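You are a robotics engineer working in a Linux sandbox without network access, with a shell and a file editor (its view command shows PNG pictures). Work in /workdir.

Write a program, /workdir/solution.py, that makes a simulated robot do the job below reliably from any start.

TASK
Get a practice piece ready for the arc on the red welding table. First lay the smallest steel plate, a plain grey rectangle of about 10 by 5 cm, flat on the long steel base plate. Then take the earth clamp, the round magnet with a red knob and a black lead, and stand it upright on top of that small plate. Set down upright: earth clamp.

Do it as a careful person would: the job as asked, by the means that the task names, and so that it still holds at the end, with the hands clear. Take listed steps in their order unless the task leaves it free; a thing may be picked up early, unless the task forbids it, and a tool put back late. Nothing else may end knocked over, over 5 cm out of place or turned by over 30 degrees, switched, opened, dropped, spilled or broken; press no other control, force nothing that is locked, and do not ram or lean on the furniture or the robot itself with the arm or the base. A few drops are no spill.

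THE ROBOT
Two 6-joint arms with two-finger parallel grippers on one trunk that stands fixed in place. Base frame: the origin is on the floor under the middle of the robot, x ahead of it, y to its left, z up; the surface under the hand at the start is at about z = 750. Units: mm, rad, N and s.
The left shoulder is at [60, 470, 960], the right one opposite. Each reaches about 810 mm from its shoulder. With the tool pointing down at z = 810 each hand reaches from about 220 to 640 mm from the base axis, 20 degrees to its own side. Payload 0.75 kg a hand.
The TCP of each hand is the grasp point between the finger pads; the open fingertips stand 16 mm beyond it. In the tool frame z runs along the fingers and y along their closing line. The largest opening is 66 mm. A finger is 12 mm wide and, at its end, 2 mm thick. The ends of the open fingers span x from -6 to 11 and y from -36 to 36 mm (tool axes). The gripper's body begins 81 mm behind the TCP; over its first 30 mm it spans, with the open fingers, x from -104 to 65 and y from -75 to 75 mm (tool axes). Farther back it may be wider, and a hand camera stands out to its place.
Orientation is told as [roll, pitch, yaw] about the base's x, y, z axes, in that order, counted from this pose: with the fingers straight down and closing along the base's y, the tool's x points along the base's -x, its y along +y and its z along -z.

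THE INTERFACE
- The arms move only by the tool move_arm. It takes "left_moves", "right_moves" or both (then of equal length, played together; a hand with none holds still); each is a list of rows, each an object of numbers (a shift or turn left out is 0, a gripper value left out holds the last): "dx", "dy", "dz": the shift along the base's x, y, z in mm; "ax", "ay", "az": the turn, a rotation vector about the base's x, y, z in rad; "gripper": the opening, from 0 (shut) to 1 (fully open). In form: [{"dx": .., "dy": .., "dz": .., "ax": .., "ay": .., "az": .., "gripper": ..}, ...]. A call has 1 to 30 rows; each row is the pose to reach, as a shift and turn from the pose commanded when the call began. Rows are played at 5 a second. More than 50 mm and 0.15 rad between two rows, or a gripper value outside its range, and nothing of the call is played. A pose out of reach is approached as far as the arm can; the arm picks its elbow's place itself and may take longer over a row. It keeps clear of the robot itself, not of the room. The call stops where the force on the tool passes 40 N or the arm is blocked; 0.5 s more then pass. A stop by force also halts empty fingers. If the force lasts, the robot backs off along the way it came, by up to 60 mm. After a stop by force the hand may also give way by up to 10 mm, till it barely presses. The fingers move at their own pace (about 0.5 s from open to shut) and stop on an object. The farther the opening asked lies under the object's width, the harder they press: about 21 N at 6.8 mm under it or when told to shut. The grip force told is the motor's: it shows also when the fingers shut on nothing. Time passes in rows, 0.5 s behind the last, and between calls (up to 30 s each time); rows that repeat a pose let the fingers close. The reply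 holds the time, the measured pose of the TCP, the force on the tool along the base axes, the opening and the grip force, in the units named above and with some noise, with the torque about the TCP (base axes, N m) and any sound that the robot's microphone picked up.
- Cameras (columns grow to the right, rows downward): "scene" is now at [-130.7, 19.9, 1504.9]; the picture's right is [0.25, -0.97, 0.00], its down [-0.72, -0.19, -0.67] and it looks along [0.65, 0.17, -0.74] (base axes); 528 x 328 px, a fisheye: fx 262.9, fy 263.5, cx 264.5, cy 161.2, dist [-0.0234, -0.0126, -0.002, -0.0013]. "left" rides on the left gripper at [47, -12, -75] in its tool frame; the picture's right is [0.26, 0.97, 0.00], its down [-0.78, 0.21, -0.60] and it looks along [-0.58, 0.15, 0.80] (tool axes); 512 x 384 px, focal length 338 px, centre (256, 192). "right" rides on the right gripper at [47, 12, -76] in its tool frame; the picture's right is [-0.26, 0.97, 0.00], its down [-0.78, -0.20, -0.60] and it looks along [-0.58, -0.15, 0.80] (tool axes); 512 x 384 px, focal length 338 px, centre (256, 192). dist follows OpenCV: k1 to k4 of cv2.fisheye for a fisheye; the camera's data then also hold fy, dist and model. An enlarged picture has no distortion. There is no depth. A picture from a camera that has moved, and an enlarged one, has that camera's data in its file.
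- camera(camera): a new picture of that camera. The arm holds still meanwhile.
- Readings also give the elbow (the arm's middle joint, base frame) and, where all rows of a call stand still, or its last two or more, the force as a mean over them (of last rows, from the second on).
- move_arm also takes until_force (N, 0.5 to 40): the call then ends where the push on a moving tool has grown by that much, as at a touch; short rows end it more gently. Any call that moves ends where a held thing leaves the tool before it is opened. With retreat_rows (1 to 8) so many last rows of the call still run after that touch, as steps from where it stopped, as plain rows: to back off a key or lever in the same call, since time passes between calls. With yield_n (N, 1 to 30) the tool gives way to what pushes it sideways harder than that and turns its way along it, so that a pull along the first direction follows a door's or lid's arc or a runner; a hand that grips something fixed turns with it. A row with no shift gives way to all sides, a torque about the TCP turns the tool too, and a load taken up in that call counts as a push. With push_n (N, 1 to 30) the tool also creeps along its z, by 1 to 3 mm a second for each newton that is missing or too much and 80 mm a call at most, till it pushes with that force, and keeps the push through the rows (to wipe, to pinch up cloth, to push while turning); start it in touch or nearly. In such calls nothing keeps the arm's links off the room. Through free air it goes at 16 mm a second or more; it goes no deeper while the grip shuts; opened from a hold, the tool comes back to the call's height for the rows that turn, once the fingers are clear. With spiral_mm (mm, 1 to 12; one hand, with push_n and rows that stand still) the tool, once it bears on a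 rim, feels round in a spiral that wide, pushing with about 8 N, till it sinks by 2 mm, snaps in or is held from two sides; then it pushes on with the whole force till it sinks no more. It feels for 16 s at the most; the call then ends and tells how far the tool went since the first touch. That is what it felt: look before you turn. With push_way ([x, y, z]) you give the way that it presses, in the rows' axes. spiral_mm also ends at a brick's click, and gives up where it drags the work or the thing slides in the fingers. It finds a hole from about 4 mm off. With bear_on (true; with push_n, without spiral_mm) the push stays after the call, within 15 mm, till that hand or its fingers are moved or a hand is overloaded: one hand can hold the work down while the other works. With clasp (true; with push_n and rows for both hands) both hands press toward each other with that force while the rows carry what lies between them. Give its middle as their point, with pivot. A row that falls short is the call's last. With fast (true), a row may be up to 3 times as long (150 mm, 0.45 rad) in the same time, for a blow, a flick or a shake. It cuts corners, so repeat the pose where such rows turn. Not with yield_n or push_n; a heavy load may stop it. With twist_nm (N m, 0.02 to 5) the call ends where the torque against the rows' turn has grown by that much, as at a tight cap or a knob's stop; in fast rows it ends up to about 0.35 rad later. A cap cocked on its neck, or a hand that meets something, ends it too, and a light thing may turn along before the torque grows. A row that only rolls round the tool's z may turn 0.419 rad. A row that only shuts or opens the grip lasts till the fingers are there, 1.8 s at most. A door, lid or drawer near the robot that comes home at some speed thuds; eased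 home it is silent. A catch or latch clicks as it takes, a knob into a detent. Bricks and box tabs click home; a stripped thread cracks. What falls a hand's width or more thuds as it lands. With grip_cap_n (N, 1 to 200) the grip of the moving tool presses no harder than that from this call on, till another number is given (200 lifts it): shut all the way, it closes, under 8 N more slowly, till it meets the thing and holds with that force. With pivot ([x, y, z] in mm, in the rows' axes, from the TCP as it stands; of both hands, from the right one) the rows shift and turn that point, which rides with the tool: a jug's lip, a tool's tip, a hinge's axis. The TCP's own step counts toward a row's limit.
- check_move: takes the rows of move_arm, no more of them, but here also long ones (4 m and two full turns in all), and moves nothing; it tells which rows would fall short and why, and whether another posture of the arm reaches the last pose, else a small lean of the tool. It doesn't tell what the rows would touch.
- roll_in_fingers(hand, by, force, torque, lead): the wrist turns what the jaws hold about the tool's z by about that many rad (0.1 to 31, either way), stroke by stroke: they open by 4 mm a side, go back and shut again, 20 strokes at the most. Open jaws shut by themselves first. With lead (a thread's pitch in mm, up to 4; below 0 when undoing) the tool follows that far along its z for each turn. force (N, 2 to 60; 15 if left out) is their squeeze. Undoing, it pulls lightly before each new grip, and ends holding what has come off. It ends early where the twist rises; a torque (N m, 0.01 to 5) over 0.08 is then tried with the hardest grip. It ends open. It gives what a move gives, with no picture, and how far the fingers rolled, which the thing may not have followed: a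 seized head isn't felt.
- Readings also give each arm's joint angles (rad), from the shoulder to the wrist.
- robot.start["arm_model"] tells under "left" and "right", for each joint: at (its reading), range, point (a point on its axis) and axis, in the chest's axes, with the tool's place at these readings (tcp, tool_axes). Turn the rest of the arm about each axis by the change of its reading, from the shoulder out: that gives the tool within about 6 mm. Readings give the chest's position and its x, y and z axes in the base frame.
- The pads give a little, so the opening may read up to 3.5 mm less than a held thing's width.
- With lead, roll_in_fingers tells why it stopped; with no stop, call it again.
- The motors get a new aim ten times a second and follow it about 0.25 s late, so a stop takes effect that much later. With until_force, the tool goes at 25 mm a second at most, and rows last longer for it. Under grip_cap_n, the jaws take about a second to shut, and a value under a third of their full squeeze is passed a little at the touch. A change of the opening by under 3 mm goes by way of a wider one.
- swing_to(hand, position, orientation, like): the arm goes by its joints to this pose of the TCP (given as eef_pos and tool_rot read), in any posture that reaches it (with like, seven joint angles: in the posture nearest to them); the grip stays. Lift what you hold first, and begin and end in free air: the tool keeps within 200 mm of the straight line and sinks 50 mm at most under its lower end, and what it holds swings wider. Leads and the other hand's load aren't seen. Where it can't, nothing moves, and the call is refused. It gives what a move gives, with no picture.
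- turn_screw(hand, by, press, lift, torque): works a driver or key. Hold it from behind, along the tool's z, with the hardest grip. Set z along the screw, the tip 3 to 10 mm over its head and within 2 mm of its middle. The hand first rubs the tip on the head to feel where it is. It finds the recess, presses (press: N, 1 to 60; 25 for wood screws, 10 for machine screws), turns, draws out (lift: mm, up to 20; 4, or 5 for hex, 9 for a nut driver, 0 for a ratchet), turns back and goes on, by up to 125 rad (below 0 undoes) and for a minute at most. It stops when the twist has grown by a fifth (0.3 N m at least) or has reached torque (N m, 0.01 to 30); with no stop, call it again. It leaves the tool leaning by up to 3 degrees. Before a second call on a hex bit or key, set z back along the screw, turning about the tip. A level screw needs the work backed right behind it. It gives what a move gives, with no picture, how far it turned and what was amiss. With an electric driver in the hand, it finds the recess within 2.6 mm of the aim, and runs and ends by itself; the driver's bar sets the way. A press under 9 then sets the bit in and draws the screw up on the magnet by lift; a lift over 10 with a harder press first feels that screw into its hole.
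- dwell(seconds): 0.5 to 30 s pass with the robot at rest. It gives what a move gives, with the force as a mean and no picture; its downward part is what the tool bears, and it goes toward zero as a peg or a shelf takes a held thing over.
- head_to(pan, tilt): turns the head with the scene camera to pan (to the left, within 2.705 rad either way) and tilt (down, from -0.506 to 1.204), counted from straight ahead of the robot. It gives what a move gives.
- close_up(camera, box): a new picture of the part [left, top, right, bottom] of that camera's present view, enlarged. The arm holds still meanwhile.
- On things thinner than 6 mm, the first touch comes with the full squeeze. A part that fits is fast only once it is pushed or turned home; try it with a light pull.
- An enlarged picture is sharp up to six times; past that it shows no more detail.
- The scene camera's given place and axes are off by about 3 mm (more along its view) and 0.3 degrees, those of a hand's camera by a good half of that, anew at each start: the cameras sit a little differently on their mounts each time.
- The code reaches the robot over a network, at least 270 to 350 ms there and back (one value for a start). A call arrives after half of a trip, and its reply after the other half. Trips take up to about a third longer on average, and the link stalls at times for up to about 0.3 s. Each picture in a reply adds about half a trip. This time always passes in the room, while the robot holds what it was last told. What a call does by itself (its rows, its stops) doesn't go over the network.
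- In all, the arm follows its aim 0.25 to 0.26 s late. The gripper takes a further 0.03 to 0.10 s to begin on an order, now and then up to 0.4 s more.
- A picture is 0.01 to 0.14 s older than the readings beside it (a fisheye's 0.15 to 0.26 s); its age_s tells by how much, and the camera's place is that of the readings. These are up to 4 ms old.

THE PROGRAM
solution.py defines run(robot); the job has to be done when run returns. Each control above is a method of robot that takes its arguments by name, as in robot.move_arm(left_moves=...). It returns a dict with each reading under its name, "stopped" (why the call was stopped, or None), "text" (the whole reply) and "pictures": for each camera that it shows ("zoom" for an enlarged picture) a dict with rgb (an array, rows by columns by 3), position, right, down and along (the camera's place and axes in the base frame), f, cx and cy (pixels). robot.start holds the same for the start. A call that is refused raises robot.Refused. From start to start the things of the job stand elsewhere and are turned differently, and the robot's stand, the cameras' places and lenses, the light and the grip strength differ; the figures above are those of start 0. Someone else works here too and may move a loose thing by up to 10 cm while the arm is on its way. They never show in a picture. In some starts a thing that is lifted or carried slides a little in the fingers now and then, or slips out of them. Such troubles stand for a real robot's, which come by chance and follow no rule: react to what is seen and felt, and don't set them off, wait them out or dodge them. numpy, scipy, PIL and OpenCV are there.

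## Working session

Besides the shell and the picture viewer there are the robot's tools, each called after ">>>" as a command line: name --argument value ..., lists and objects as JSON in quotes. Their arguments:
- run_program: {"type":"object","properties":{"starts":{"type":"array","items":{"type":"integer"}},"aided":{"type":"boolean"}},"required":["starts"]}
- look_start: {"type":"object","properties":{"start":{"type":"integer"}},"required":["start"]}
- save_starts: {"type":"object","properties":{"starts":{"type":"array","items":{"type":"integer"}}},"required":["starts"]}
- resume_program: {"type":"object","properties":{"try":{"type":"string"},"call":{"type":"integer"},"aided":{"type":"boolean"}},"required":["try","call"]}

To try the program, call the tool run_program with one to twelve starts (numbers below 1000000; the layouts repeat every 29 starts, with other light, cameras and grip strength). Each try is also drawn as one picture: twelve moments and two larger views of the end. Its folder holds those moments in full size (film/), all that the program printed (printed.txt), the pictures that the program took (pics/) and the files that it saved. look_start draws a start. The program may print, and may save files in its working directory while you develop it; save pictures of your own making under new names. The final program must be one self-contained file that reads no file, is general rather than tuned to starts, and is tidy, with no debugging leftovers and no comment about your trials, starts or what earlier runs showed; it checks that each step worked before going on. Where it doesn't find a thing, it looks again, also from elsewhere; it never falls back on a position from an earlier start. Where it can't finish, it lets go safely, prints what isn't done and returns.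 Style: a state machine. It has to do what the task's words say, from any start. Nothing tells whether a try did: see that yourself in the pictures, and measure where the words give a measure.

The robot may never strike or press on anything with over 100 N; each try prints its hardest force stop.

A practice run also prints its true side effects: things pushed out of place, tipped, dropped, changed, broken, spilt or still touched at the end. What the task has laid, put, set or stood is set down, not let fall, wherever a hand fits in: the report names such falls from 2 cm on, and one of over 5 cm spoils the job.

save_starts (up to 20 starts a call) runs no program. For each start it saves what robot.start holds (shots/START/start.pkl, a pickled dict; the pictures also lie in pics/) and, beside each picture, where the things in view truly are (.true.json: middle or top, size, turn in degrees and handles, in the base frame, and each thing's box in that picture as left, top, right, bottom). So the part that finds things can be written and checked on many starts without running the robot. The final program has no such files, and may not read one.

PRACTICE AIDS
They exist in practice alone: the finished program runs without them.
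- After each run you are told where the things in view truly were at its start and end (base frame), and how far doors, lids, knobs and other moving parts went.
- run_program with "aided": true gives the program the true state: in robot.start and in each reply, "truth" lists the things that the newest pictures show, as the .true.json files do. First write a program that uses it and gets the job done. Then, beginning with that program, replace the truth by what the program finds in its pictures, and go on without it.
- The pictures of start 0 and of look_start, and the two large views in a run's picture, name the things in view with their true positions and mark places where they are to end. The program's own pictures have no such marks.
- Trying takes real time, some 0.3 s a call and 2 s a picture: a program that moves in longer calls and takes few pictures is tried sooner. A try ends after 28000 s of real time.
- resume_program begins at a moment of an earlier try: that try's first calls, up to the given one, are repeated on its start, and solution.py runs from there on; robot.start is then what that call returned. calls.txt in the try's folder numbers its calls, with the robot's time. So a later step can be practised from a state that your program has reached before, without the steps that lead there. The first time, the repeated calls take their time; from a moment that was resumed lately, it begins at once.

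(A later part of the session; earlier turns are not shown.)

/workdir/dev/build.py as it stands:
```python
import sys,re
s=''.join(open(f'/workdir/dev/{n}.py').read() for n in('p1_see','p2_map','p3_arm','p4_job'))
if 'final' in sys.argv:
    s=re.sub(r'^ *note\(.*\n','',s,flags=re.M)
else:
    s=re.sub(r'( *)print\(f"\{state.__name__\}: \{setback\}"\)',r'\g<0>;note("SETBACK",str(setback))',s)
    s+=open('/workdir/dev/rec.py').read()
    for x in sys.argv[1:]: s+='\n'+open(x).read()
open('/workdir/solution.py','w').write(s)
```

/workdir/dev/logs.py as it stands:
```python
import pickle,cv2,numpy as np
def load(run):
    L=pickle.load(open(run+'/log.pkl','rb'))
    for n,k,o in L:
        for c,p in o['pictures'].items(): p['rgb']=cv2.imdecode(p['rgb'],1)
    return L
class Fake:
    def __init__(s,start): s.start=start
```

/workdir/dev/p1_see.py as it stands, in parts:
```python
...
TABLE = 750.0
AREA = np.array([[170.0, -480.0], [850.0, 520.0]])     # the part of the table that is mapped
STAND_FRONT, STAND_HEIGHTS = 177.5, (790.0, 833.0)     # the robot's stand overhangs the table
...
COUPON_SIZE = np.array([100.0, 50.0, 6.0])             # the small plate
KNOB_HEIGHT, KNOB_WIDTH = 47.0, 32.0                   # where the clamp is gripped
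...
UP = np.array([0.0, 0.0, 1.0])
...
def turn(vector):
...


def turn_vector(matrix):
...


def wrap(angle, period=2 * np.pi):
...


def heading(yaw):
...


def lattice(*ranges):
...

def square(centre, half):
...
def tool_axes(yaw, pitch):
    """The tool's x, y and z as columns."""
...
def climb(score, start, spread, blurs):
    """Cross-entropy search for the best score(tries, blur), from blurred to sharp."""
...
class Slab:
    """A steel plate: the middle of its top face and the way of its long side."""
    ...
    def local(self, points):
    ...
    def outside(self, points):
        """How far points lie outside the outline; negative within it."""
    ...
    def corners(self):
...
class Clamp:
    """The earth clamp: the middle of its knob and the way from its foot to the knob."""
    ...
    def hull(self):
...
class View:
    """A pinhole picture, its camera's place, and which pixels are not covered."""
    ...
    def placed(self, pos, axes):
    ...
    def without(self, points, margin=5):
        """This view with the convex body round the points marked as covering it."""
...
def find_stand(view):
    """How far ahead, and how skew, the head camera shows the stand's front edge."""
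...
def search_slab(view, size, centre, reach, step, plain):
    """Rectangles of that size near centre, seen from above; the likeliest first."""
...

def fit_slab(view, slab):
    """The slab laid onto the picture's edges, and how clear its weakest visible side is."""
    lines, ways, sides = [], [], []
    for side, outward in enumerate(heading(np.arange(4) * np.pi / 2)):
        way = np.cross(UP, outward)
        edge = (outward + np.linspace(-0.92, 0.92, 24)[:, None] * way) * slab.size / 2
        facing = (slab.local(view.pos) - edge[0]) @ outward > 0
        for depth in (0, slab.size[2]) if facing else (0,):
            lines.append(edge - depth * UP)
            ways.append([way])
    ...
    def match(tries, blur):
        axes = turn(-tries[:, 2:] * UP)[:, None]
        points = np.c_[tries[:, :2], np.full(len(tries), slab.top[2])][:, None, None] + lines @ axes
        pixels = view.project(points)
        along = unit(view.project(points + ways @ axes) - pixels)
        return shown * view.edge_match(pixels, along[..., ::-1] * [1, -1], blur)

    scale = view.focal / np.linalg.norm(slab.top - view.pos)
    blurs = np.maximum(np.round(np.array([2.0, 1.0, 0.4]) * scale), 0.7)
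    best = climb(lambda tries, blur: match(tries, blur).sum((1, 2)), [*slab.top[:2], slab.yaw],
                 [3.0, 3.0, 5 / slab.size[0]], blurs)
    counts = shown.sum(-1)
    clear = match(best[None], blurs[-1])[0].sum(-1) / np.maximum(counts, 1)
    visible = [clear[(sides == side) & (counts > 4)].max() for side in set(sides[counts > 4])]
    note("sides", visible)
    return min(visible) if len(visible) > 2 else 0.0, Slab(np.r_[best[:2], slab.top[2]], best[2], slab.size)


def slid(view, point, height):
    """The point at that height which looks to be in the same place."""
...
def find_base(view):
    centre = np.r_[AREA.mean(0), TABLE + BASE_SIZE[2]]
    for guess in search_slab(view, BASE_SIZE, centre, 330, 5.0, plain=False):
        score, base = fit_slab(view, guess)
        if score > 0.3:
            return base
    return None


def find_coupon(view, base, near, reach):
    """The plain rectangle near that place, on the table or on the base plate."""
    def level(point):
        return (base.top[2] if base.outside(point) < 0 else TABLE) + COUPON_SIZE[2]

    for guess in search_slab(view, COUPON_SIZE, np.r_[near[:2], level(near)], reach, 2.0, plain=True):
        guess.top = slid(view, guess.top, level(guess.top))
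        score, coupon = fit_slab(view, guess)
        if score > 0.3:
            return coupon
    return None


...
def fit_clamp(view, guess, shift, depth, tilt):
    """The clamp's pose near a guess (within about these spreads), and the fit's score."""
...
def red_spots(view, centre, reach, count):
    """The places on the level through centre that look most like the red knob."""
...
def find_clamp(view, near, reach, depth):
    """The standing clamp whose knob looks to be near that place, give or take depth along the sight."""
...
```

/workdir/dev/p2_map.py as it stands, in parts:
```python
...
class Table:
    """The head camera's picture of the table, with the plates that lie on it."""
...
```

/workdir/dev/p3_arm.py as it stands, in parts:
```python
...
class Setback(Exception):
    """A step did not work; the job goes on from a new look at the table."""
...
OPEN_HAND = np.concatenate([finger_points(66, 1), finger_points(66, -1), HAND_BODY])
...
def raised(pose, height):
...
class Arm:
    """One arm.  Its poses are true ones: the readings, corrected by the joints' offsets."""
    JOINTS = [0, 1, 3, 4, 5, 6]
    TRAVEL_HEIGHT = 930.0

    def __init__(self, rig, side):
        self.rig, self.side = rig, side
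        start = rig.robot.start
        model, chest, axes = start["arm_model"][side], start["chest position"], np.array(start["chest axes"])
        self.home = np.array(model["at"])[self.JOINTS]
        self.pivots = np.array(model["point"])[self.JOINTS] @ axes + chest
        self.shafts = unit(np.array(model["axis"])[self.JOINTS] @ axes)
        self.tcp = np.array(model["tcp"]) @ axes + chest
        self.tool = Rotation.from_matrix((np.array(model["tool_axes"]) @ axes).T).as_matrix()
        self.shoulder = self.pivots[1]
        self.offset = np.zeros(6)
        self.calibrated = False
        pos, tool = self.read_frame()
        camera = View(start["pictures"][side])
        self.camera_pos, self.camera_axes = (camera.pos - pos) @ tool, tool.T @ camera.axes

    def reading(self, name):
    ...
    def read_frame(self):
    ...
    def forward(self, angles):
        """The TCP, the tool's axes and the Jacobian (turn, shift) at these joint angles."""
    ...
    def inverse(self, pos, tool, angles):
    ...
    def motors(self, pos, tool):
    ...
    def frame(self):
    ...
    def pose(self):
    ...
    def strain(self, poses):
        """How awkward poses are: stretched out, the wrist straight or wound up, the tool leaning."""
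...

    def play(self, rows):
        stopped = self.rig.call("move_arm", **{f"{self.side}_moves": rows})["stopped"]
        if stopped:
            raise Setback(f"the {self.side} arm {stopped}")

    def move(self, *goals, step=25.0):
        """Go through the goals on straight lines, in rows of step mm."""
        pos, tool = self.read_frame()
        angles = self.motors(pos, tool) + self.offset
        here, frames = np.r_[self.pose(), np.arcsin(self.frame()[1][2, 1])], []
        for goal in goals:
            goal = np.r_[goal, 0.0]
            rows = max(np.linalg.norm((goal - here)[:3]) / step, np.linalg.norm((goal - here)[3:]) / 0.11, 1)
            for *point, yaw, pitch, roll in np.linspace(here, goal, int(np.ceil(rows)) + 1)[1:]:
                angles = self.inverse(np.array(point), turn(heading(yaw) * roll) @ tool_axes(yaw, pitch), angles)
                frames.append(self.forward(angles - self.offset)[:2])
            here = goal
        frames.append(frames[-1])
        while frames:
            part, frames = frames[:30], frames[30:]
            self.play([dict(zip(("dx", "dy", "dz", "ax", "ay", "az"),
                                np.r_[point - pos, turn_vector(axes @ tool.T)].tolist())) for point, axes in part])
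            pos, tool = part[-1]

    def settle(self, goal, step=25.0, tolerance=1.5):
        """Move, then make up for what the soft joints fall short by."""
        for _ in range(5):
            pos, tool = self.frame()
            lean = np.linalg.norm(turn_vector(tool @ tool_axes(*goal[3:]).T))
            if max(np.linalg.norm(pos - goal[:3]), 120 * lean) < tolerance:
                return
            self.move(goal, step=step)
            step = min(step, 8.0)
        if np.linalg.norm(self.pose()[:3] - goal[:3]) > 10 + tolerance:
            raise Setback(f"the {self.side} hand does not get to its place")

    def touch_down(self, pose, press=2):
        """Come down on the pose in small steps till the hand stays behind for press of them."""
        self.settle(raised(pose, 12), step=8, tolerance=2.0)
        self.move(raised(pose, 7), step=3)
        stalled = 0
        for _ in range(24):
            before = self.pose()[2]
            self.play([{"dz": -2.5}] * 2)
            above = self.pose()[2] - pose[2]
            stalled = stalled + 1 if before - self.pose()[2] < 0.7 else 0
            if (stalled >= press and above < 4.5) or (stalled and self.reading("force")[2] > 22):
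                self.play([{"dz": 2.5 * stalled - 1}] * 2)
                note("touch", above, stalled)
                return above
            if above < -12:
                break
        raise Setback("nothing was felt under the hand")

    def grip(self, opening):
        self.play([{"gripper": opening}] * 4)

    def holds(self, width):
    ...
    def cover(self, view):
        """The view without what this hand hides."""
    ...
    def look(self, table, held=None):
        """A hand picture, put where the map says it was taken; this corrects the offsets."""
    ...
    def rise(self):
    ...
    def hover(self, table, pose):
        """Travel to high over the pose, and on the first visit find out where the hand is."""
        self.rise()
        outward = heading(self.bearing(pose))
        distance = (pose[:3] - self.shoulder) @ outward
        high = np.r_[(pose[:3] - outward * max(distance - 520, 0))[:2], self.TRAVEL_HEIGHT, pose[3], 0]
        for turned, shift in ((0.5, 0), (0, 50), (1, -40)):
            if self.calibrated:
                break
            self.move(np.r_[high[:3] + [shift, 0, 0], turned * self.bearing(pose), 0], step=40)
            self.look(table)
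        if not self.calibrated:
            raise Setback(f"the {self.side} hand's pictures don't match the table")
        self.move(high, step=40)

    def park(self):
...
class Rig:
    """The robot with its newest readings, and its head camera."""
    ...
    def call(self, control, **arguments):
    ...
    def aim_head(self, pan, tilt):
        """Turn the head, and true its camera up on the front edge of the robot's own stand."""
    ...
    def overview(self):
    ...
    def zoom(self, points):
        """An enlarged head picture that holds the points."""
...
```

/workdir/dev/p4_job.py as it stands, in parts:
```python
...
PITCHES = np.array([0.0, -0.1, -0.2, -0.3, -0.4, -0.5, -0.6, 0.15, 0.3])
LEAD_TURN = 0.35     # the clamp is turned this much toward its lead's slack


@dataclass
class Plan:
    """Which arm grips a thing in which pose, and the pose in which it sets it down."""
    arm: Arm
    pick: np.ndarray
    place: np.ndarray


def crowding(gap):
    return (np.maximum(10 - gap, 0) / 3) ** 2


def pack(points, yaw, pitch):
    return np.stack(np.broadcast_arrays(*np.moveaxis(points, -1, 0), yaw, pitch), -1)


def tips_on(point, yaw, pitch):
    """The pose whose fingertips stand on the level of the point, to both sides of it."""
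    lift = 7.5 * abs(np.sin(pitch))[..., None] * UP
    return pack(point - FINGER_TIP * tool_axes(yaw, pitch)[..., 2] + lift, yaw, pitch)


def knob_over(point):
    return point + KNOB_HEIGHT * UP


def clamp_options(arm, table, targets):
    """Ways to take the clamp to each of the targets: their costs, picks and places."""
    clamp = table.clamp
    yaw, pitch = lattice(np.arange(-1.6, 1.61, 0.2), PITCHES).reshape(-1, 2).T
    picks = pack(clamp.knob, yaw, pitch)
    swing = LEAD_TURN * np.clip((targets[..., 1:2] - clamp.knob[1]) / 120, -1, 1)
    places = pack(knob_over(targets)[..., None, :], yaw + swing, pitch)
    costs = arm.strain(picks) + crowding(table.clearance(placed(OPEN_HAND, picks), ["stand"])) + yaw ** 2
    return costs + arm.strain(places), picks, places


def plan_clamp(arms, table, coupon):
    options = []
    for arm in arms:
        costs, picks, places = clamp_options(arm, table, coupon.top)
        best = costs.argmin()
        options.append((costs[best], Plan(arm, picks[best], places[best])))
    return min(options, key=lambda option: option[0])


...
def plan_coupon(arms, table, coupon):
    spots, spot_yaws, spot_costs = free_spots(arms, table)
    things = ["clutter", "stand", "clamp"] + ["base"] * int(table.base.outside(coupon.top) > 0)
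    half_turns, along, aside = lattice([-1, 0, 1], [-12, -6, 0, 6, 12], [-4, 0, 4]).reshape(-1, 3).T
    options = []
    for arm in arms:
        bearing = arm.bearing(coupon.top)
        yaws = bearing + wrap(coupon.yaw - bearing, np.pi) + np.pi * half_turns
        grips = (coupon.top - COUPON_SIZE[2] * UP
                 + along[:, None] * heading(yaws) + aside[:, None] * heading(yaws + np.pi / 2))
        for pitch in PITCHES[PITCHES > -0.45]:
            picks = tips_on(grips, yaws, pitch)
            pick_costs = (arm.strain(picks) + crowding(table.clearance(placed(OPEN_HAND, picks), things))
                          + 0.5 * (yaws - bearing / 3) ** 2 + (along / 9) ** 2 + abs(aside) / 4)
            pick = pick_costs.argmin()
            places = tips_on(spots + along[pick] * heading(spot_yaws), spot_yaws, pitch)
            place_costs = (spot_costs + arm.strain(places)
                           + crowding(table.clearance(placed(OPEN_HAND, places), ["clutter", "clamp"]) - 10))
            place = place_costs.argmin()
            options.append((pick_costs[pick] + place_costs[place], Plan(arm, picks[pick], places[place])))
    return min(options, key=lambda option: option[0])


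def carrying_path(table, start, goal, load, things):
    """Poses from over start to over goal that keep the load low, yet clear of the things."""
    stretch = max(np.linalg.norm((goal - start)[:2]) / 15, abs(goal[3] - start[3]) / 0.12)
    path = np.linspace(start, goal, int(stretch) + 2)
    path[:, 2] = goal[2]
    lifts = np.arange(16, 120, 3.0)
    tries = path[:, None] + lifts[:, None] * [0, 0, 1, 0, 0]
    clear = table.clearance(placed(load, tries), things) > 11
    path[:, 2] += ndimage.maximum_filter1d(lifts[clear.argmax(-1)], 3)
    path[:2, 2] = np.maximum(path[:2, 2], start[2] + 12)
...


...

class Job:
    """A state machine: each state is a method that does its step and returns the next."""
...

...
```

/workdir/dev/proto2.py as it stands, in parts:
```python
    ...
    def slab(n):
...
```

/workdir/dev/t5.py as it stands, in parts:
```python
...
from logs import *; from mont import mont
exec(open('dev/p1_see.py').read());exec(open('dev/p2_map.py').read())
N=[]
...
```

```bash
cd /workdir; python3 - <<'E'
def sub(f,a,b):
    s=open(f).read(); assert s.count(a)==1,(f,a,s.count(a)); open(f,'w').write(s.replace(a,b))
f='dev/p1_see.py'
sub(f,'''def fit_slab(view, slab):
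    """The slab laid onto the picture's edges, and how clear its weakest visible side is."""''','''def fit_slab(view, slab, spread=3.0):
    """How clear each visible side is, and the slab, once it is laid onto the picture's edges."""''')
sub(f,'''    blurs = np.maximum(np.round(np.array([2.0, 1.0, 0.4]) * scale), 0.7)
    best = climb(lambda tries, blur: match(tries, blur).sum((1, 2)), [*slab.top[:2], slab.yaw],
                 [3.0, 3.0, 5 / slab.size[0]], blurs)''','''    blurs = np.maximum(np.round(np.array([2.0, 1.0, 0.4]) * scale), 0.7)
    best = climb(lambda tries, blur: match(tries, blur).sum((1, 2)), [*slab.top[:2], slab.yaw],
                 [spread, spread, 1.7 * spread / slab.size[0]], blurs)''')
sub(f,'''    return min(visible) if len(visible) > 2 else 0.0, Slab(''','''    return np.array(visible if len(visible) > 2 else [0.0]), Slab(''')
sub(f,'''        score, base = fit_slab(view, guess)
        if score > 0.3:''','''        sides, base = fit_slab(view, guess)
        if sides.min() > 0.3:''')
sub(f,'''        score, coupon = fit_slab(view, guess)
        if score > 0.3:
            return coupon
    return None
''','''        sides, coupon = fit_slab(view, guess)
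        if sides.min() > 0.3 and sides.mean() > 0.5:
            return coupon
    return None


def find_coupon_under(view, middle, yaws):
    """The small plate near that middle, of which the clamp hides much."""
    fits = []
    for yaw in yaws:
        _, rough = fit_slab(view, Slab(middle, yaw, COUPON_SIZE), spread=7.0)
        sides, coupon = fit_slab(view, rough, spread=1.5)
        fits.append((np.sqrt(sides).mean() ** 2, coupon))
    score, coupon = max(fits, key=lambda fit: fit[0])
    note("under", sorted(fit[0] for fit in fits))
    return coupon if score > 0.4 else None
''')
E
cat > dev/hd.py <<'E'
import sys,time,glob; sys.path.insert(0,'dev')
from logs import *; from mont import mont
for n in('p1_see','p2_map','p3_arm','p4_job'): exec(open(f'dev/{n}.py').read())
np.set_printoptions(precision=2,suppress=True,linewidth=170)
N=[]
def note(*a): N.append(a)
def pop(only=None):
    s=' '.join(f'{a[0]}='+' '.join(str(np.round(np.float64(b),2)) for b in a[1:]) for a in N if only is None or a[0] in only); N.clear(); return s
class Play:
    Refused=KeyError
    def __init__(s,L): s.start=L[0][2];s.L=L;s.i=0
    def camera(s,camera): return s.L[s.i][2]
def zooms(L,first=6):
    sh,sk=find_stand(View(L[first][2]['pictures']['zoom']));Q=turn(-sk*UP);piv=np.array([STAND_FRONT,0,0])
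    def z(i):
        v=View(L[i][2]['pictures']['zoom']);return v.placed(piv+Q@(v.pos-piv-[sh,0,0]),Q@v.axes)
    return z
def truth(L,i): return {t['name']:t for t in L[i][2]['truth']}
E
cat > dev/t8.py <<'E'
exec(open('dev/hd.py').read())
for s,ii in ((0,(71,100)),(16,(79,)),(18,(86,))):
    L=load(f'runs/006_start{s}');z=zooms(L)
    for i in ii:
        v=z(i);T=truth(L,i);K=find_clamp(v,np.array(T['magnetic earth clamp']['centre'])+[-13,0,19],35,25);N.clear()
        foot=slid(v,K.foot(),764.);t=time.time()
        c=find_coupon_under(v.without(K.hull()),foot,np.arange(8)*np.pi/8)
        print(s,i,T['steel coupon']['centre'],T['steel coupon']['yaw'],c and (c.top,np.degrees(c.yaw),c.local(foot)),N[-1][1:] and pop(['under']),time.time()-t)
    # negatives: bare base plate in the first survey's later zoom
    for i in ii[:1]:
        v=z(i)
        for d in ([0,75,0],[0,-70,0],[60,60,0]):
            K2=Clamp(K.knob+d,UP);c=find_coupon_under(v.without(K2.hull()),slid(v,K2.foot(),764.),np.arange(8)*np.pi/8);print('   neg',c and c.top,pop(['under']))
E
python3 dev/t8.py
```

```text
0 71 [498.0, 189.0, 761.0] -1.0 (array([495.75, 187.53, 764.  ]), np.float64(-0.3006312127024949), array([-8.84, -0.96,  0.  ])) under=[0.2  0.2  0.26 0.56 0.56 0.56 0.56 0.56] 0.5651445388793945
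0 100 [554.0, 190.0, 761.0] 2.0 (array([551.62, 188.73, 764.  ]), np.float64(2.8030956551538844), array([-8.37, -1.04,  0.  ])) under=[0.19 0.2  0.28 0.55 0.55 0.55 0.56 0.56] 0.5984764099121094
   neg None under=[0.12 0.15 0.16 0.16 0.16 0.16 0.19 0.23]
   neg None under=[0.07 0.09 0.1  0.16 0.22 0.24 0.24 0.24]
   neg None under=[0.13 0.2  0.21 0.22 0.25 0.26 0.26 0.27]
16 79 [544.0, -63.0, 761.0] 10.0 (array([545.71, -61.6 , 764.  ]), np.float64(190.4797280555106), array([-0.86,  0.33,  0.  ])) under=[0.13 0.13 0.14 0.14 0.61 0.61 0.61 0.61] 0.6210708618164062
   neg None under=[0.15 0.15 0.16 0.18 0.18 0.19 0.19 0.21]
   neg [545.65 -61.74 764.  ] under=[0.17 0.22 0.23 0.23 0.23 0.24 0.51 0.51]
   neg None under=[0.16 0.16 0.18 0.2  0.2  0.2  0.21 0.28]
18 86 [441.0, 139.0, 761.0] -169.0 (array([439.54, 144.54, 764.  ]), np.float64(191.1710783065089), array([-3.42,  2.72,  0.  ])) under=[0.05 0.07 0.08 0.12 0.61 0.61 0.61 0.61] 0.5316417217254639
   neg None under=[0.1  0.1  0.1  0.11 0.12 0.12 0.15 0.16]
   neg None under=[0.15 0.16 0.17 0.19 0.19 0.25 0.25 0.25]
   neg None under=[0.09 0.13 0.13 0.13 0.16 0.16 0.21 0.22]
```

```bash
cd /workdir; python3 - <<'E'
def sub(f,a,b):
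    s=open(f).read(); assert s.count(a)==1,(f,a,s.count(a)); open(f,'w').write(s.replace(a,b))
def between(f,a,b,new):
    s=open(f).read(); i=s.index(a); j=s.index(b,i) if b else len(s); open(f,'w').write(s[:i]+new+s[j:])
f='dev/p3_arm.py'
sub(f,'''    TRAVEL_HEIGHT = 930.0
''','''    LAG = np.radians([0, 0.6, 0.4, 0, 0, 0])     # how far friction keeps each joint behind its aim
    TRAVEL_HEIGHT = 930.0
''')
sub(f,'''        self.offset = np.zeros(6)
''','''        self.offset = np.zeros(6)
        self.way = np.zeros(6)     # the way each joint last went, from -1 to 1
''')
between(f,'    def play(self, rows):','    def settle(','''    def play(self, rows):
        stopped = self.rig.call("move_arm", **{f"{self.side}_moves": rows})["stopped"]
        if stopped:
            self.way = np.zeros(6)
            raise Setback(f"the {self.side} arm {stopped}")

    def move(self, *goals, step=32.0):
        """Go through the goals on straight lines, in rows of step mm, aiming ahead of the joints' lag."""
        pos, tool = self.read_frame()
        path, ways = [self.motors(pos, tool) + self.offset], [self.way]
        here = np.r_[self.pose(), np.arcsin(self.frame()[1][2, 1])]
        for goal in goals:
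            goal = np.r_[goal, 0.0]
            rows = max(np.linalg.norm((goal - here)[:3]) / step, np.linalg.norm((goal - here)[3:]) / 0.11, 1)
            for *point, yaw, pitch, roll in np.linspace(here, goal, int(np.ceil(rows)) + 1)[1:]:
                axes = turn(heading(yaw) * roll) @ tool_axes(yaw, pitch)
                path.append(self.inverse(np.array(point), axes, path[-1]))
                ways.append(np.clip(ways[-1] + (path[-1] - path[-2]) / 0.002, -1, 1))
            here = goal
        path, ways = np.array(path[1:] + path[-1:]), np.array(ways + ways[-1:])
        aims = path - self.offset + ((ways[:-1] + ways[1:]) / 2 - ways[0]) * self.LAG
        self.way = ways[-1]
        for part in np.array_split(aims, len(aims) // 30 + 1):
            frames = [self.forward(aim)[:2] for aim in part]
            self.play([dict(zip(("dx", "dy", "dz", "ax", "ay", "az"),
                                np.r_[point - pos, turn_vector(axes @ tool.T)].tolist())) for point, axes in frames])
            pos, tool = frames[-1]

''')
between(f,'    def touch_down(','    def grip(','''    def touch_down(self, pose):
        """Come down on the pose; how far above it the hand met something."""
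        self.settle(raised(pose, 12), step=8, tolerance=2.0)
        self.move(raised(pose, 7), step=3)
        return self.feel_down(pose[2])

    def feel_down(self, height):
        """Sink in small steps till the hand stays behind; how far above that height it did."""
        stalled = 0
        for _ in range(36):
            before = self.pose()[2]
            self.play([{"dz": -2.5}] * 2)
            above = self.pose()[2] - height
            stalled = stalled + 1 if before - self.pose()[2] < 0.7 else 0
            if stalled >= (2 if above < 4.5 else 6) or (stalled and self.reading("force")[2] > 22):
                self.play([{"dz": 2.5 * stalled - 1}] * 2)
                note("touch", above, stalled)
                return above
            if above < -12:
                break
        raise Setback("nothing was felt under the hand")

''')
s=open(f).read().replace(', step=40)',')');open(f,'w').write(s)

f='dev/p4_job.py'
sub(f,"LEAD_TURN = 0.35 ","LEAD_TURN = 0.38 ")
sub(f,"clamp.knob[1]) / 120,","clamp.knob[1]) / 50,")
sub(f,"things) > 11\n","things) > 8\n")
between(f,'class Job:',None,'''@dataclass
class Hold:
    """What is in the hand: its width, its outline in the tool frame, and what it must not meet."""
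    width: float
    load: np.ndarray
    obstacles: list


class Job:
    """A state machine: each state is a method that does its step and returns the next."""
    STEPS = ("lay the small plate on the base plate", "stand the earth clamp on the small plate")
    HEAD_POSES = ((0.05, 0.9), (0.25, 0.8), (-0.15, 1.0))
    LOOKOUTS = ((300, 300), (300, 100), (300, -100), (300, -300), (470, 250), (470, 0), (470, -250))
    PATIENCE = 14     # how many setbacks the job may take

    def __init__(self, robot):
        self.rig = Rig(robot)
        self.table = self.coupon = self.clamp = self.plan = self.hold = None
        self.held_clamp = None     # the clamp in the tool frame
        self.laid_at = None        # where the hand laid the small plate
        self.fallbacks = []        # the states to try, in turn, after a setback with a thing in the hand
        self.steps_done = self.setbacks = self.attempts = 0

    def run(self):
        state = self.survey
        while state and self.setbacks < self.PATIENCE + 6:
            note("state", state.__name__)
            try:
                state = state()
            except (Setback, ValueError, cv2.error) as setback:
                print(f"{state.__name__}: {setback}")
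                self.setbacks += 1
                state = self.recover
        left = self.STEPS[self.steps_done:]
        print("Not done, or not seen to be done: " + "; ".join(left) if left else "Done.")

    # Looking

    def survey(self):
        """With the arms out of the way, find everything with the head camera."""
        for arm in self.rig.arms:
            arm.park()
        if self.rig.head is None:
            self.rig.aim_head(*self.HEAD_POSES[self.setbacks % len(self.HEAD_POSES)])
        view = self.rig.overview()
        base = find_base(view)
        if base is None:
            self.rig.head = None
            raise Setback("the base plate is not seen")
        self.clamp = self.locate_clamp(view)
        self.coupon = self.locate_coupon(view, base)
        note("found", base, self.coupon, self.clamp)
        self.table = Table(view, base, self.coupon, self.clamp)
        return self.choose if self.coupon and self.clamp else self.search

    def locate_clamp(self, overview):
        for spot in red_spots(overview, np.r_[AREA.mean(0), TABLE + 62], 520, 4):
            clamp = find_clamp(self.rig.zoom(square(spot - 15 * UP, 70)), spot, 25, depth=25)
            if clamp:
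                return clamp
        return None

    def locate_coupon(self, overview, base):
        def uncovered(view):
            return view.without(self.clamp.hull()) if self.clamp else view

        if self.clamp and base.outside(self.clamp.foot()) < 0:
            foot = slid(overview, self.clamp.foot(), base.top[2] + COUPON_SIZE[2])
            coupon = find_coupon_under(uncovered(self.rig.zoom(square(foot, 90))), foot, np.arange(8) * np.pi / 8)
            if coupon:
                return coupon
        places = [] if self.laid_at is None else [self.laid_at]
        centre = np.r_[AREA.mean(0), TABLE + 10]
        places += [slab.top for slab in search_slab(uncovered(overview), COUPON_SIZE, centre, 520, 2.0, plain=True)]
        for place in places:
            coupon = find_coupon(uncovered(self.rig.zoom(square(place, 90))), base, place, 30)
            if coupon:
                return coupon
        return None

    def search(self):
        """Look over the table with the hands' cameras for what the head camera missed."""
        base = self.table.base
        for x, y in self.LOOKOUTS:
            arm, idle = sorted(self.rig.arms, key=lambda arm: abs(arm.shoulder[1] - y))
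            idle.park()
            place = np.array([x, y, TABLE])
            arm.hover(self.table, np.r_[place, 0, 0])
            view = arm.look(self.table)
            self.clamp = self.clamp or find_clamp(view, place + 62 * UP, 130, depth=25)
            self.coupon = self.coupon or find_coupon(view, base, place, 140)
            if self.coupon and self.clamp:
                self.table = Table(self.table.view, base, self.coupon, self.clamp)
                return self.choose
        self.rig.head = None
        self.setbacks += 3
        raise Setback("the small plate is not seen" if self.clamp else "no standing clamp is seen")

    def choose(self):
        """Judge how far the job has come, and choose the next step."""
        coupon, clamp = self.coupon, self.clamp
        foot = slid(self.table.view, clamp.foot(), coupon.top[2])
        note("stands", coupon.local(foot), clamp.foot()[2], np.degrees(clamp.tilt()))
        stood = coupon.outside(foot) < -6 and abs(clamp.foot()[2] - coupon.top[2]) < 16 and clamp.tilt() < 0.14
        in_place = self.laid_at is not None and np.linalg.norm(coupon.top - self.laid_at) < 22
        laid = self.table.base.outside(coupon.corners()).max() < 0 and (in_place or stood)
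        self.steps_done = int(laid) + int(laid and stood)
        self.attempts += 1
        if self.steps_done == len(self.STEPS) or self.attempts > self.PATIENCE:
            return None
        return self.reach_clamp if laid else self.reach_coupon

    # The small plate

    def reach_coupon(self):
        """Come down over the small plate, measuring it again on the way."""
        arm = self.adopt(*plan_coupon(self.rig.arms, self.table, self.coupon))
        for back, height, tolerance in ((35, 105, 6.0), (0, 30, 2.5)):
            arm.settle(self.plan.pick + np.r_[height * UP - back * heading(self.plan.pick[3]), 0, 0], 16, tolerance)
            seen = find_coupon(arm.look(self.table), self.table.base, self.coupon.top, 16)
            turned = wrap(seen.yaw - self.coupon.yaw, np.pi) if seen else np.inf
            if abs(turned) > 0.2:
                raise Setback("the small plate is no longer where it was")
            note("seen coupon", seen.top - self.coupon.top, np.degrees(turned))
            self.plan.pick += np.r_[seen.top - self.coupon.top, turned, 0]
            self.coupon = seen
        return self.grip_coupon

    def grip_coupon(self):
        above = self.plan.arm.touch_down(self.plan.pick)
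        if above > 5:
            raise Setback("a finger came down on something")
        self.plan.place[2] += above
        face = lattice(np.linspace(-50, 50, 6), np.linspace(-30, 30, 4), [-COUPON_SIZE[2]]).reshape(-1, 3)
        pos, tool = self.plan.arm.frame()
        load = (self.coupon.top + face @ self.coupon.axes().T - pos) @ tool
        self.close_on(Hold(COUPON_SIZE[1], np.r_[load, OPEN_HAND], ["clutter", "base", "clamp"]))
        self.fallbacks = [self.carry_coupon, self.put_back, self.lower]
        return self.carry_coupon

    def carry_coupon(self):
        self.carry(self.plan.place)
        self.plan.arm.look(self.table, lattice([-65, 65], [-27, 27], [-10, 35]).reshape(-1, 3))
        return self.lay_coupon

    def lay_coupon(self):
        self.fallbacks = [self.lay_coupon, self.put_back, self.lower]
        if self.plan.arm.touch_down(self.plan.place) > 8:
            raise Setback("the small plate came down on something")
        self.laid_at = self.plan.spot + COUPON_SIZE[2] * UP
        return self.let_go

    # The clamp

    def reach_clamp(self):
        """Bring the open fingers to the knob, measuring it again on the way."""
        arm = self.adopt(*plan_clamp(self.rig.arms, self.table, self.coupon))
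        for stand_off, tolerance, depth in (((25, 0, -60), 6.0, 8), ((0, 0, -4), 2.5, 3)):
            arm.settle(self.plan.pick + np.r_[tool_axes(*self.plan.pick[3:]) @ stand_off, 0, 0], 14, tolerance)
            seen = find_clamp(arm.look(self.table), self.clamp.knob, 22, depth)
            if seen is None:
                raise Setback("the clamp is no longer where it was")
            note("seen clamp", seen.knob - self.clamp.knob, seen.axis)
            self.clamp, self.plan.pick[:3] = seen, seen.knob
        return self.grip_clamp

    def grip_clamp(self):
        arm = self.plan.arm
        arm.settle(self.plan.pick, 4)
        pos, tool = arm.frame()
        self.held_clamp = Clamp((self.clamp.knob - pos) @ tool * [1, 0, 1], self.clamp.axis @ tool)
        self.close_on(Hold(KNOB_WIDTH - 1, self.held_clamp.hull(), ["clutter", "base"]))
        self.measure_held_clamp()
        self.fallbacks = [self.carry_clamp, self.put_back, self.lower]
        return self.carry_clamp

    def carry_clamp(self):
        self.carry(self.plan.place)
        return self.aim_clamp

    def aim_clamp(self):
        """Bring the clamp upright over the middle of the small plate, if that still lies there."""
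        arm = self.plan.arm
        self.measure_held_clamp()
        pos, tool = arm.frame()
        view = arm.cover(self.rig.zoom(square(self.coupon.top, 90))).without(pos + self.held_clamp.hull() @ tool.T)
        seen = find_coupon_under(view, self.coupon.top, self.coupon.yaw + np.array([-0.1, 0, 0.1]))
        if seen is None:
            print("aim_clamp: the small plate is no longer where it was")
            return self.put_back
        note("coupon under clamp", seen.top - self.coupon.top)
        self.plan.place = self.standing_pose(seen.top, self.plan.place)
        arm.settle(raised(self.plan.place, 17), 8, 4.0)
        return self.stand_clamp

    def stand_clamp(self):
        self.fallbacks = [self.lower]
        self.plan.arm.touch_down(self.plan.place)
        return self.let_go

    def measure_held_clamp(self):
        arm, held = self.plan.arm, self.held_clamp
        view = arm.look(self.table, held.hull())
        pos, tool = arm.frame()
        score, clamp = fit_clamp(view, Clamp(pos + tool @ held.knob, tool @ held.axis), 2.0, 2.0, 0.08)
        if score < 0.35:
            raise Setback("the clamp is not seen in the hand")
        self.held_clamp = Clamp((clamp.knob - pos) @ tool, clamp.axis @ tool)
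        note("held", score, self.held_clamp.knob, self.held_clamp.axis, clamp.foot())

    def standing_pose(self, target, planned):
        """The pose that has the held clamp's foot on the target, as upright as the arm allows."""
        held = self.held_clamp
        pitch = planned[4] + np.linspace(-0.4, 0.4, 81)
        tools = tool_axes(planned[3], pitch)
        poses = pack(target - tools @ held.foot(), planned[3], pitch)
        tilt = np.arccos(np.clip((tools @ held.axis)[:, 2], -1, 1))
        return poses[(self.plan.arm.strain(poses) + (tilt / 0.02) ** 2).argmin()]

    # Steps that both things share

    def adopt(self, cost, plan):
        """Take up a plan, and bring its arm high over the pick."""
        note("plan", cost, plan.arm.side, plan.pick, plan.place)
        if cost > 200:
            raise Setback("no way was found to take the thing to its place")
        self.plan = plan
        for arm in self.rig.arms:
            if arm is not plan.arm:
                arm.park()
        plan.arm.hover(self.table, plan.pick)
        return plan.arm

    def close_on(self, hold):
        self.plan.arm.grip(0.0)
        if not self.plan.arm.holds(hold.width):
            raise Setback("the fingers missed")
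        self.hold = hold

    def carry(self, goal):
        arm = self.plan.arm
        path = carrying_path(self.table, arm.pose(), goal, self.hold.load, self.hold.obstacles)
        note("path", path[:, 2] - goal[2])
        arm.settle(path[0], 5, 5.0)
        for part in np.array_split(path[1:], max(len(path) // 5, 1)):
            if not arm.holds(self.hold.width):
                raise Setback("what was held has slipped")
            arm.move(*part, step=16)
        arm.settle(path[-1], 8, 5.0)

    def let_go(self):
        if self.plan:
            self.plan.arm.grip(1.0)
            self.hold, self.fallbacks = None, []
            self.plan.arm.rise()
            self.plan = None
        return self.survey if self.setbacks < self.PATIENCE else None

    # Recovery

    def recover(self):
        if self.fallbacks and self.plan.arm.holds(self.hold.width):
            return self.fallbacks.pop(0)
        return self.let_go

    def put_back(self):
        self.fallbacks = [self.lower]
        self.carry(self.plan.pick)
        self.plan.arm.touch_down(self.plan.pick)
        return self.let_go

    def lower(self):
        """Set what is held down where it is."""
        self.plan.arm.feel_down(min(self.plan.pick[2], self.plan.place[2]))
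        return self.let_go


def run(robot):
    Job(robot).run()
''')
sub(f,'''    """Which arm grips a thing in which pose, and the pose in which it sets it down."""
    arm: Arm
    pick: np.ndarray
    place: np.ndarray
''','''    """Which arm grips a thing in which pose, and in which pose it sets it down on which spot."""
    arm: Arm
    pick: np.ndarray
    place: np.ndarray
    spot: np.ndarray
''')
sub(f,"Plan(arm, picks[best], places[best])","Plan(arm, picks[best], places[best], coupon.top)")
sub(f,'''            options.append((pick_costs[pick] + place_costs[place], Plan(arm, picks[pick], places[place])))''','''            plan = Plan(arm, picks[pick], places[place], spots[place])
            options.append((pick_costs[pick] + place_costs[place], plan))''')
E
python3 dev/build.py && python3 -c "import solution"
```

```text
(no output)
```

>>> run_program --starts '[2,3,6,7,16,19]' --aided true

```text
start 2: the program ran to its end; ended at 133 s after 82 calls; force stops 0; side effects: none; picture: runs/007_start2/film.png
truly, at the start (base frame, mm): steel coupon middle [257.0, 139.0, 753.0], turned 96.0 degrees; steel base plate middle [517.0, 9.0, 754.0], turned -90.0 degrees; magnetic earth clamp middle [309.0, 9.0, 808.0], turned -90.0 degrees; gas nozzle middle [473.0, 321.0, 762.0], turned -40.0 degrees; torch trigger middle [646.0, 351.0, 766.0], slid to -0.0 (shut 0.0, open 5.0); sanding block middle [301.0, 0.0, 765.0], turned -90.0 degrees; welding torch middle [626.0, 340.0, 765.0], turned -40.0 degrees; thin test plate middle [552.0, -98.0, 769.0], turned -95.0 degrees; thick test plate middle [548.0, -103.0, 762.0], turned -87.0 degrees; welded test plate middle [568.0, -105.0, 774.0], turned -52.0 degrees
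truly, at the end (base frame, mm): steel coupon middle [499.0, 198.0, 761.0], turned 180.0 degrees; steel base plate middle [517.0, 9.0, 754.0], turned -90.0 degrees; magnetic earth clamp middle [511.0, 203.0, 792.0], turned -69.0 degrees; gas nozzle middle [473.0, 321.0, 762.0], turned -40.0 degrees; torch trigger middle [646.0, 351.0, 766.0], slid to -0.0 (shut 0.0, open 5.0); welding torch middle [626.0, 340.0, 765.0], turned -40.0 degrees; tacked steel tee middle [700.0, -450.0, 778.0], turned -90.0 degrees
truly, parts that move: torch trigger slides from 0 (shut) to 5 (open) mm: -0 at the start, -0 to -0 on the way, -0 at the end
Done.

start 3: the program ran to its end; ended at 161 s after 100 calls; force stops 0; side effects: none; picture: runs/007_start3/film.png
truly, at the start (base frame, mm): steel coupon middle [276.0, 158.0, 753.0], turned 112.0 degrees; steel base plate middle [567.0, -41.0, 754.0], turned -90.0 degrees; magnetic earth clamp middle [359.0, -41.0, 808.0], turned -90.0 degrees; sanding block middle [351.0, -50.0, 765.0], turned -90.0 degrees; gas nozzle middle [523.0, 271.0, 762.0], turned -40.0 degrees; thin test plate middle [602.0, -148.0, 769.0], turned -95.0 degrees; thick test plate middle [598.0, -153.0, 762.0], turned -87.0 degrees; welded test plate middle [618.0, -155.0, 774.0], turned -52.0 degrees; torch trigger middle [696.0, 301.0, 766.0], slid to -0.0 (shut 0.0, open 5.0); welding torch middle [676.0, 290.0, 765.0], turned -40.0 degrees
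truly, at the end (base frame, mm): steel coupon middle [551.0, 144.0, 761.0], turned -180.0 degrees; steel base plate middle [567.0, -41.0, 754.0], turned -90.0 degrees; magnetic earth clamp middle [567.0, 145.0, 792.0], turned -69.0 degrees; gas nozzle middle [523.0, 271.0, 762.0], turned -40.0 degrees
truly, parts that move: torch trigger slides from 0 (shut) to 5 (open) mm: -0 at the start, -0 to -0 on the way, -0 at the end
Done.

start 6: the program ran to its end; ended at 240 s after 133 calls; force stops 0; side effects: none; picture: runs/007_start6/film.png
truly, at the start (base frame, mm): steel coupon middle [334.0, 241.0, 753.0], turned 58.0 degrees; steel base plate middle [517.0, 9.0, 754.0], turned -90.0 degrees; magnetic earth clamp middle [309.0, 9.0, 808.0], turned -90.0 degrees; sanding block middle [301.0, 0.0, 765.0], turned -90.0 degrees; gas nozzle middle [473.0, 321.0, 762.0], turned -40.0 degrees; thin test plate middle [552.0, -98.0, 769.0], turned -95.0 degrees; thick test plate middle [548.0, -103.0, 762.0], turned -87.0 degrees; welded test plate middle [568.0, -105.0, 774.0], turned -52.0 degrees; torch trigger middle [646.0, 351.0, 766.0], slid to -0.0 (shut 0.0, open 5.0); welding torch middle [626.0, 340.0, 765.0], turned -40.0 degrees
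truly, at the end (base frame, mm): steel coupon middle [334.0, 241.0, 753.0], turned 58.0 degrees; steel base plate middle [517.0, 9.0, 754.0], turned -90.0 degrees; magnetic earth clamp middle [309.0, 9.0, 808.0], turned -90.0 degrees; gas nozzle middle [473.0, 321.0, 762.0], turned -40.0 degrees; sanding block middle [301.0, 0.0, 765.0], turned -90.0 degrees; welding torch middle [626.0, 340.0, 765.0], turned -40.0 degrees; thin test plate middle [552.0, -98.0, 769.0], turned -95.0 degrees; thick test plate middle [548.0, -103.0, 762.0], turned -87.0 degrees; welded test plate middle [568.0, -105.0, 774.0], turned -52.0 degrees; tacked steel tee middle [700.0, -450.0, 778.0], turned -90.0 degrees
truly, parts that move: torch trigger slides from 0 (shut) to 5 (open) mm: -0 at the start, -0 to -0 on the way, -0 at the end
reach_coupon: the small plate is no longer where it was
reach_coupon: the small plate is no longer where it was
reach_coupon: the small plate is no longer where it was
reach_coupon: the small plate is no longer where it was
reach_coupon: the small plate is no longer where it was
reach_coupon: the small plate is no longer where it was
reach_coupon: the small plate is no longer where it was
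reach_coupon: the small plate is no longer where it was
reach_coupon: the small plate is no longer where it was
reach_coupon: the small plate is no longer where it was
reach_coupon: the small plate is no longer where it was
reach_coupon: the small plate is no longer where it was
reach_coupon: the small plate is no longer where it was
reach_coupon: the small plate is no longer where it was
Not done, or not seen to be done: lay the small plate on the base plate; stand the earth clamp on the small plate

start 7: the program ran to its end; ended at 130 s after 82 calls; force stops 0; side effects: none; picture: runs/007_start7/film.png
truly, at the start (base frame, mm): steel coupon middle [293.0, 121.0, 753.0], turned -178.0 degrees; steel base plate middle [467.0, 9.0, 754.0], turned -90.0 degrees; magnetic earth clamp middle [259.0, 9.0, 808.0], turned -90.0 degrees; gas nozzle middle [423.0, 321.0, 762.0], turned -40.0 degrees; sanding block middle [251.0, 0.0, 765.0], turned -90.0 degrees; thin test plate middle [502.0, -98.0, 769.0], turned -95.0 degrees; thick test plate middle [498.0, -103.0, 762.0], turned -87.0 degrees; welded test plate middle [518.0, -105.0, 774.0], turned -52.0 degrees; torch trigger middle [596.0, 351.0, 766.0], slid to -0.0 (shut 0.0, open 5.0); welding torch middle [576.0, 340.0, 765.0], turned -40.0 degrees
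truly, at the end (base frame, mm): steel coupon middle [445.0, 89.0, 761.0], turned -180.0 degrees; steel base plate middle [467.0, 9.0, 754.0], turned -90.0 degrees; magnetic earth clamp middle [459.0, 96.0, 792.0], turned -68.0 degrees; gas nozzle middle [423.0, 321.0, 762.0], turned -40.0 degrees; welding torch middle [576.0, 340.0, 765.0], turned -40.0 degrees; tacked steel tee middle [650.0, -450.0, 778.0], turned -90.0 degrees
truly, parts that move: torch trigger slides from 0 (shut) to 5 (open) mm: -0 at the start, -0 to -0 on the way, -0 at the end
Done.

start 16: the program ran to its end; ended at 146 s after 89 calls; force stops 3, the hardest at 40 N; side effects: none; picture: runs/007_start16/film.png
truly, at the start (base frame, mm): steel coupon middle [298.0, 113.0, 753.0], turned 76.0 degrees; steel base plate middle [567.0, -141.0, 754.0], turned -90.0 degrees; magnetic earth clamp middle [359.0, -141.0, 808.0], turned -90.0 degrees; sanding block middle [351.0, -150.0, 765.0], turned -90.0 degrees; gas nozzle middle [523.0, 171.0, 762.0], turned -40.0 degrees; thin test plate middle [602.0, -248.0, 769.0], turned -95.0 degrees; thick test plate middle [598.0, -253.0, 762.0], turned -87.0 degrees; welded test plate middle [618.0, -255.0, 774.0], turned -52.0 degrees; torch trigger middle [696.0, 201.0, 766.0], slid to -0.0 (shut 0.0, open 5.0); welding torch middle [676.0, 190.0, 765.0], turned -40.0 degrees
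truly, at the end (base frame, mm): steel coupon middle [540.0, -78.0, 761.0], turned 1.0 degrees; steel base plate middle [567.0, -141.0, 754.0], turned -90.0 degrees; magnetic earth clamp middle [551.0, -72.0, 792.0], turned -68.0 degrees; sanding block middle [351.0, -150.0, 765.0], turned -90.0 degrees; thick test plate middle [598.0, -253.0, 762.0], turned -87.0 degrees; thin test plate middle [602.0, -248.0, 769.0], turned -95.0 degrees; gas nozzle middle [523.0, 171.0, 762.0], turned -40.0 degrees; welded test plate middle [618.0, -255.0, 774.0], turned -52.0 degrees
truly, parts that move: torch trigger slides from 0 (shut) to 5 (open) mm: -0 at the start, -0 to -0 on the way, -0 at the end
aim_clamp: the right arm stopped in row 4 (right hand): the force on the tool passed its limit at 40 N (the readings are from after the stop); the commanded pose is now the measured one
carry_clamp: the right arm stopped in row 2 (right hand): the force on the tool passed its limit at 40 N (the readings are from after the stop); the commanded pose is now the measured one
put_back: the right arm stopped in row 5 (right hand): the force on the tool passed its limit at 40 N (the readings are from after the stop); the commanded pose is now the measured one
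Done.

start 19: the program ran to its end; ended at 137 s after 84 calls; force stops 0; side effects: none; picture: runs/007_start19/film.png
truly, at the start (base frame, mm): steel coupon middle [353.0, 155.0, 753.0], turned 175.0 degrees; steel base plate middle [517.0, 59.0, 754.0], turned -90.0 degrees; magnetic earth clamp middle [309.0, 59.0, 808.0], turned -90.0 degrees; gas nozzle middle [473.0, 371.0, 762.0], turned -40.0 degrees; thin test plate middle [552.0, -48.0, 769.0], turned -95.0 degrees; thick test plate middle [548.0, -53.0, 762.0], turned -87.0 degrees; welded test plate middle [568.0, -55.0, 774.0], turned -52.0 degrees; sanding block middle [301.0, 50.0, 765.0], turned -90.0 degrees; torch trigger middle [646.0, 401.0, 766.0], slid to -0.0 (shut 0.0, open 5.0); welding torch middle [626.0, 390.0, 765.0], turned -40.0 degrees
truly, at the end (base frame, mm): steel coupon middle [497.0, 137.0, 761.0], turned -180.0 degrees; steel base plate middle [517.0, 59.0, 754.0], turned -90.0 degrees; magnetic earth clamp middle [509.0, 144.0, 792.0], turned -68.0 degrees; gas nozzle middle [473.0, 371.0, 762.0], turned -40.0 degrees; welding torch middle [626.0, 390.0, 765.0], turned -40.0 degrees
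truly, parts that move: torch trigger slides from 0 (shut) to 5 (open) mm: -0 at the start, -0 to -0 on the way, -0 at the end
Done.
```

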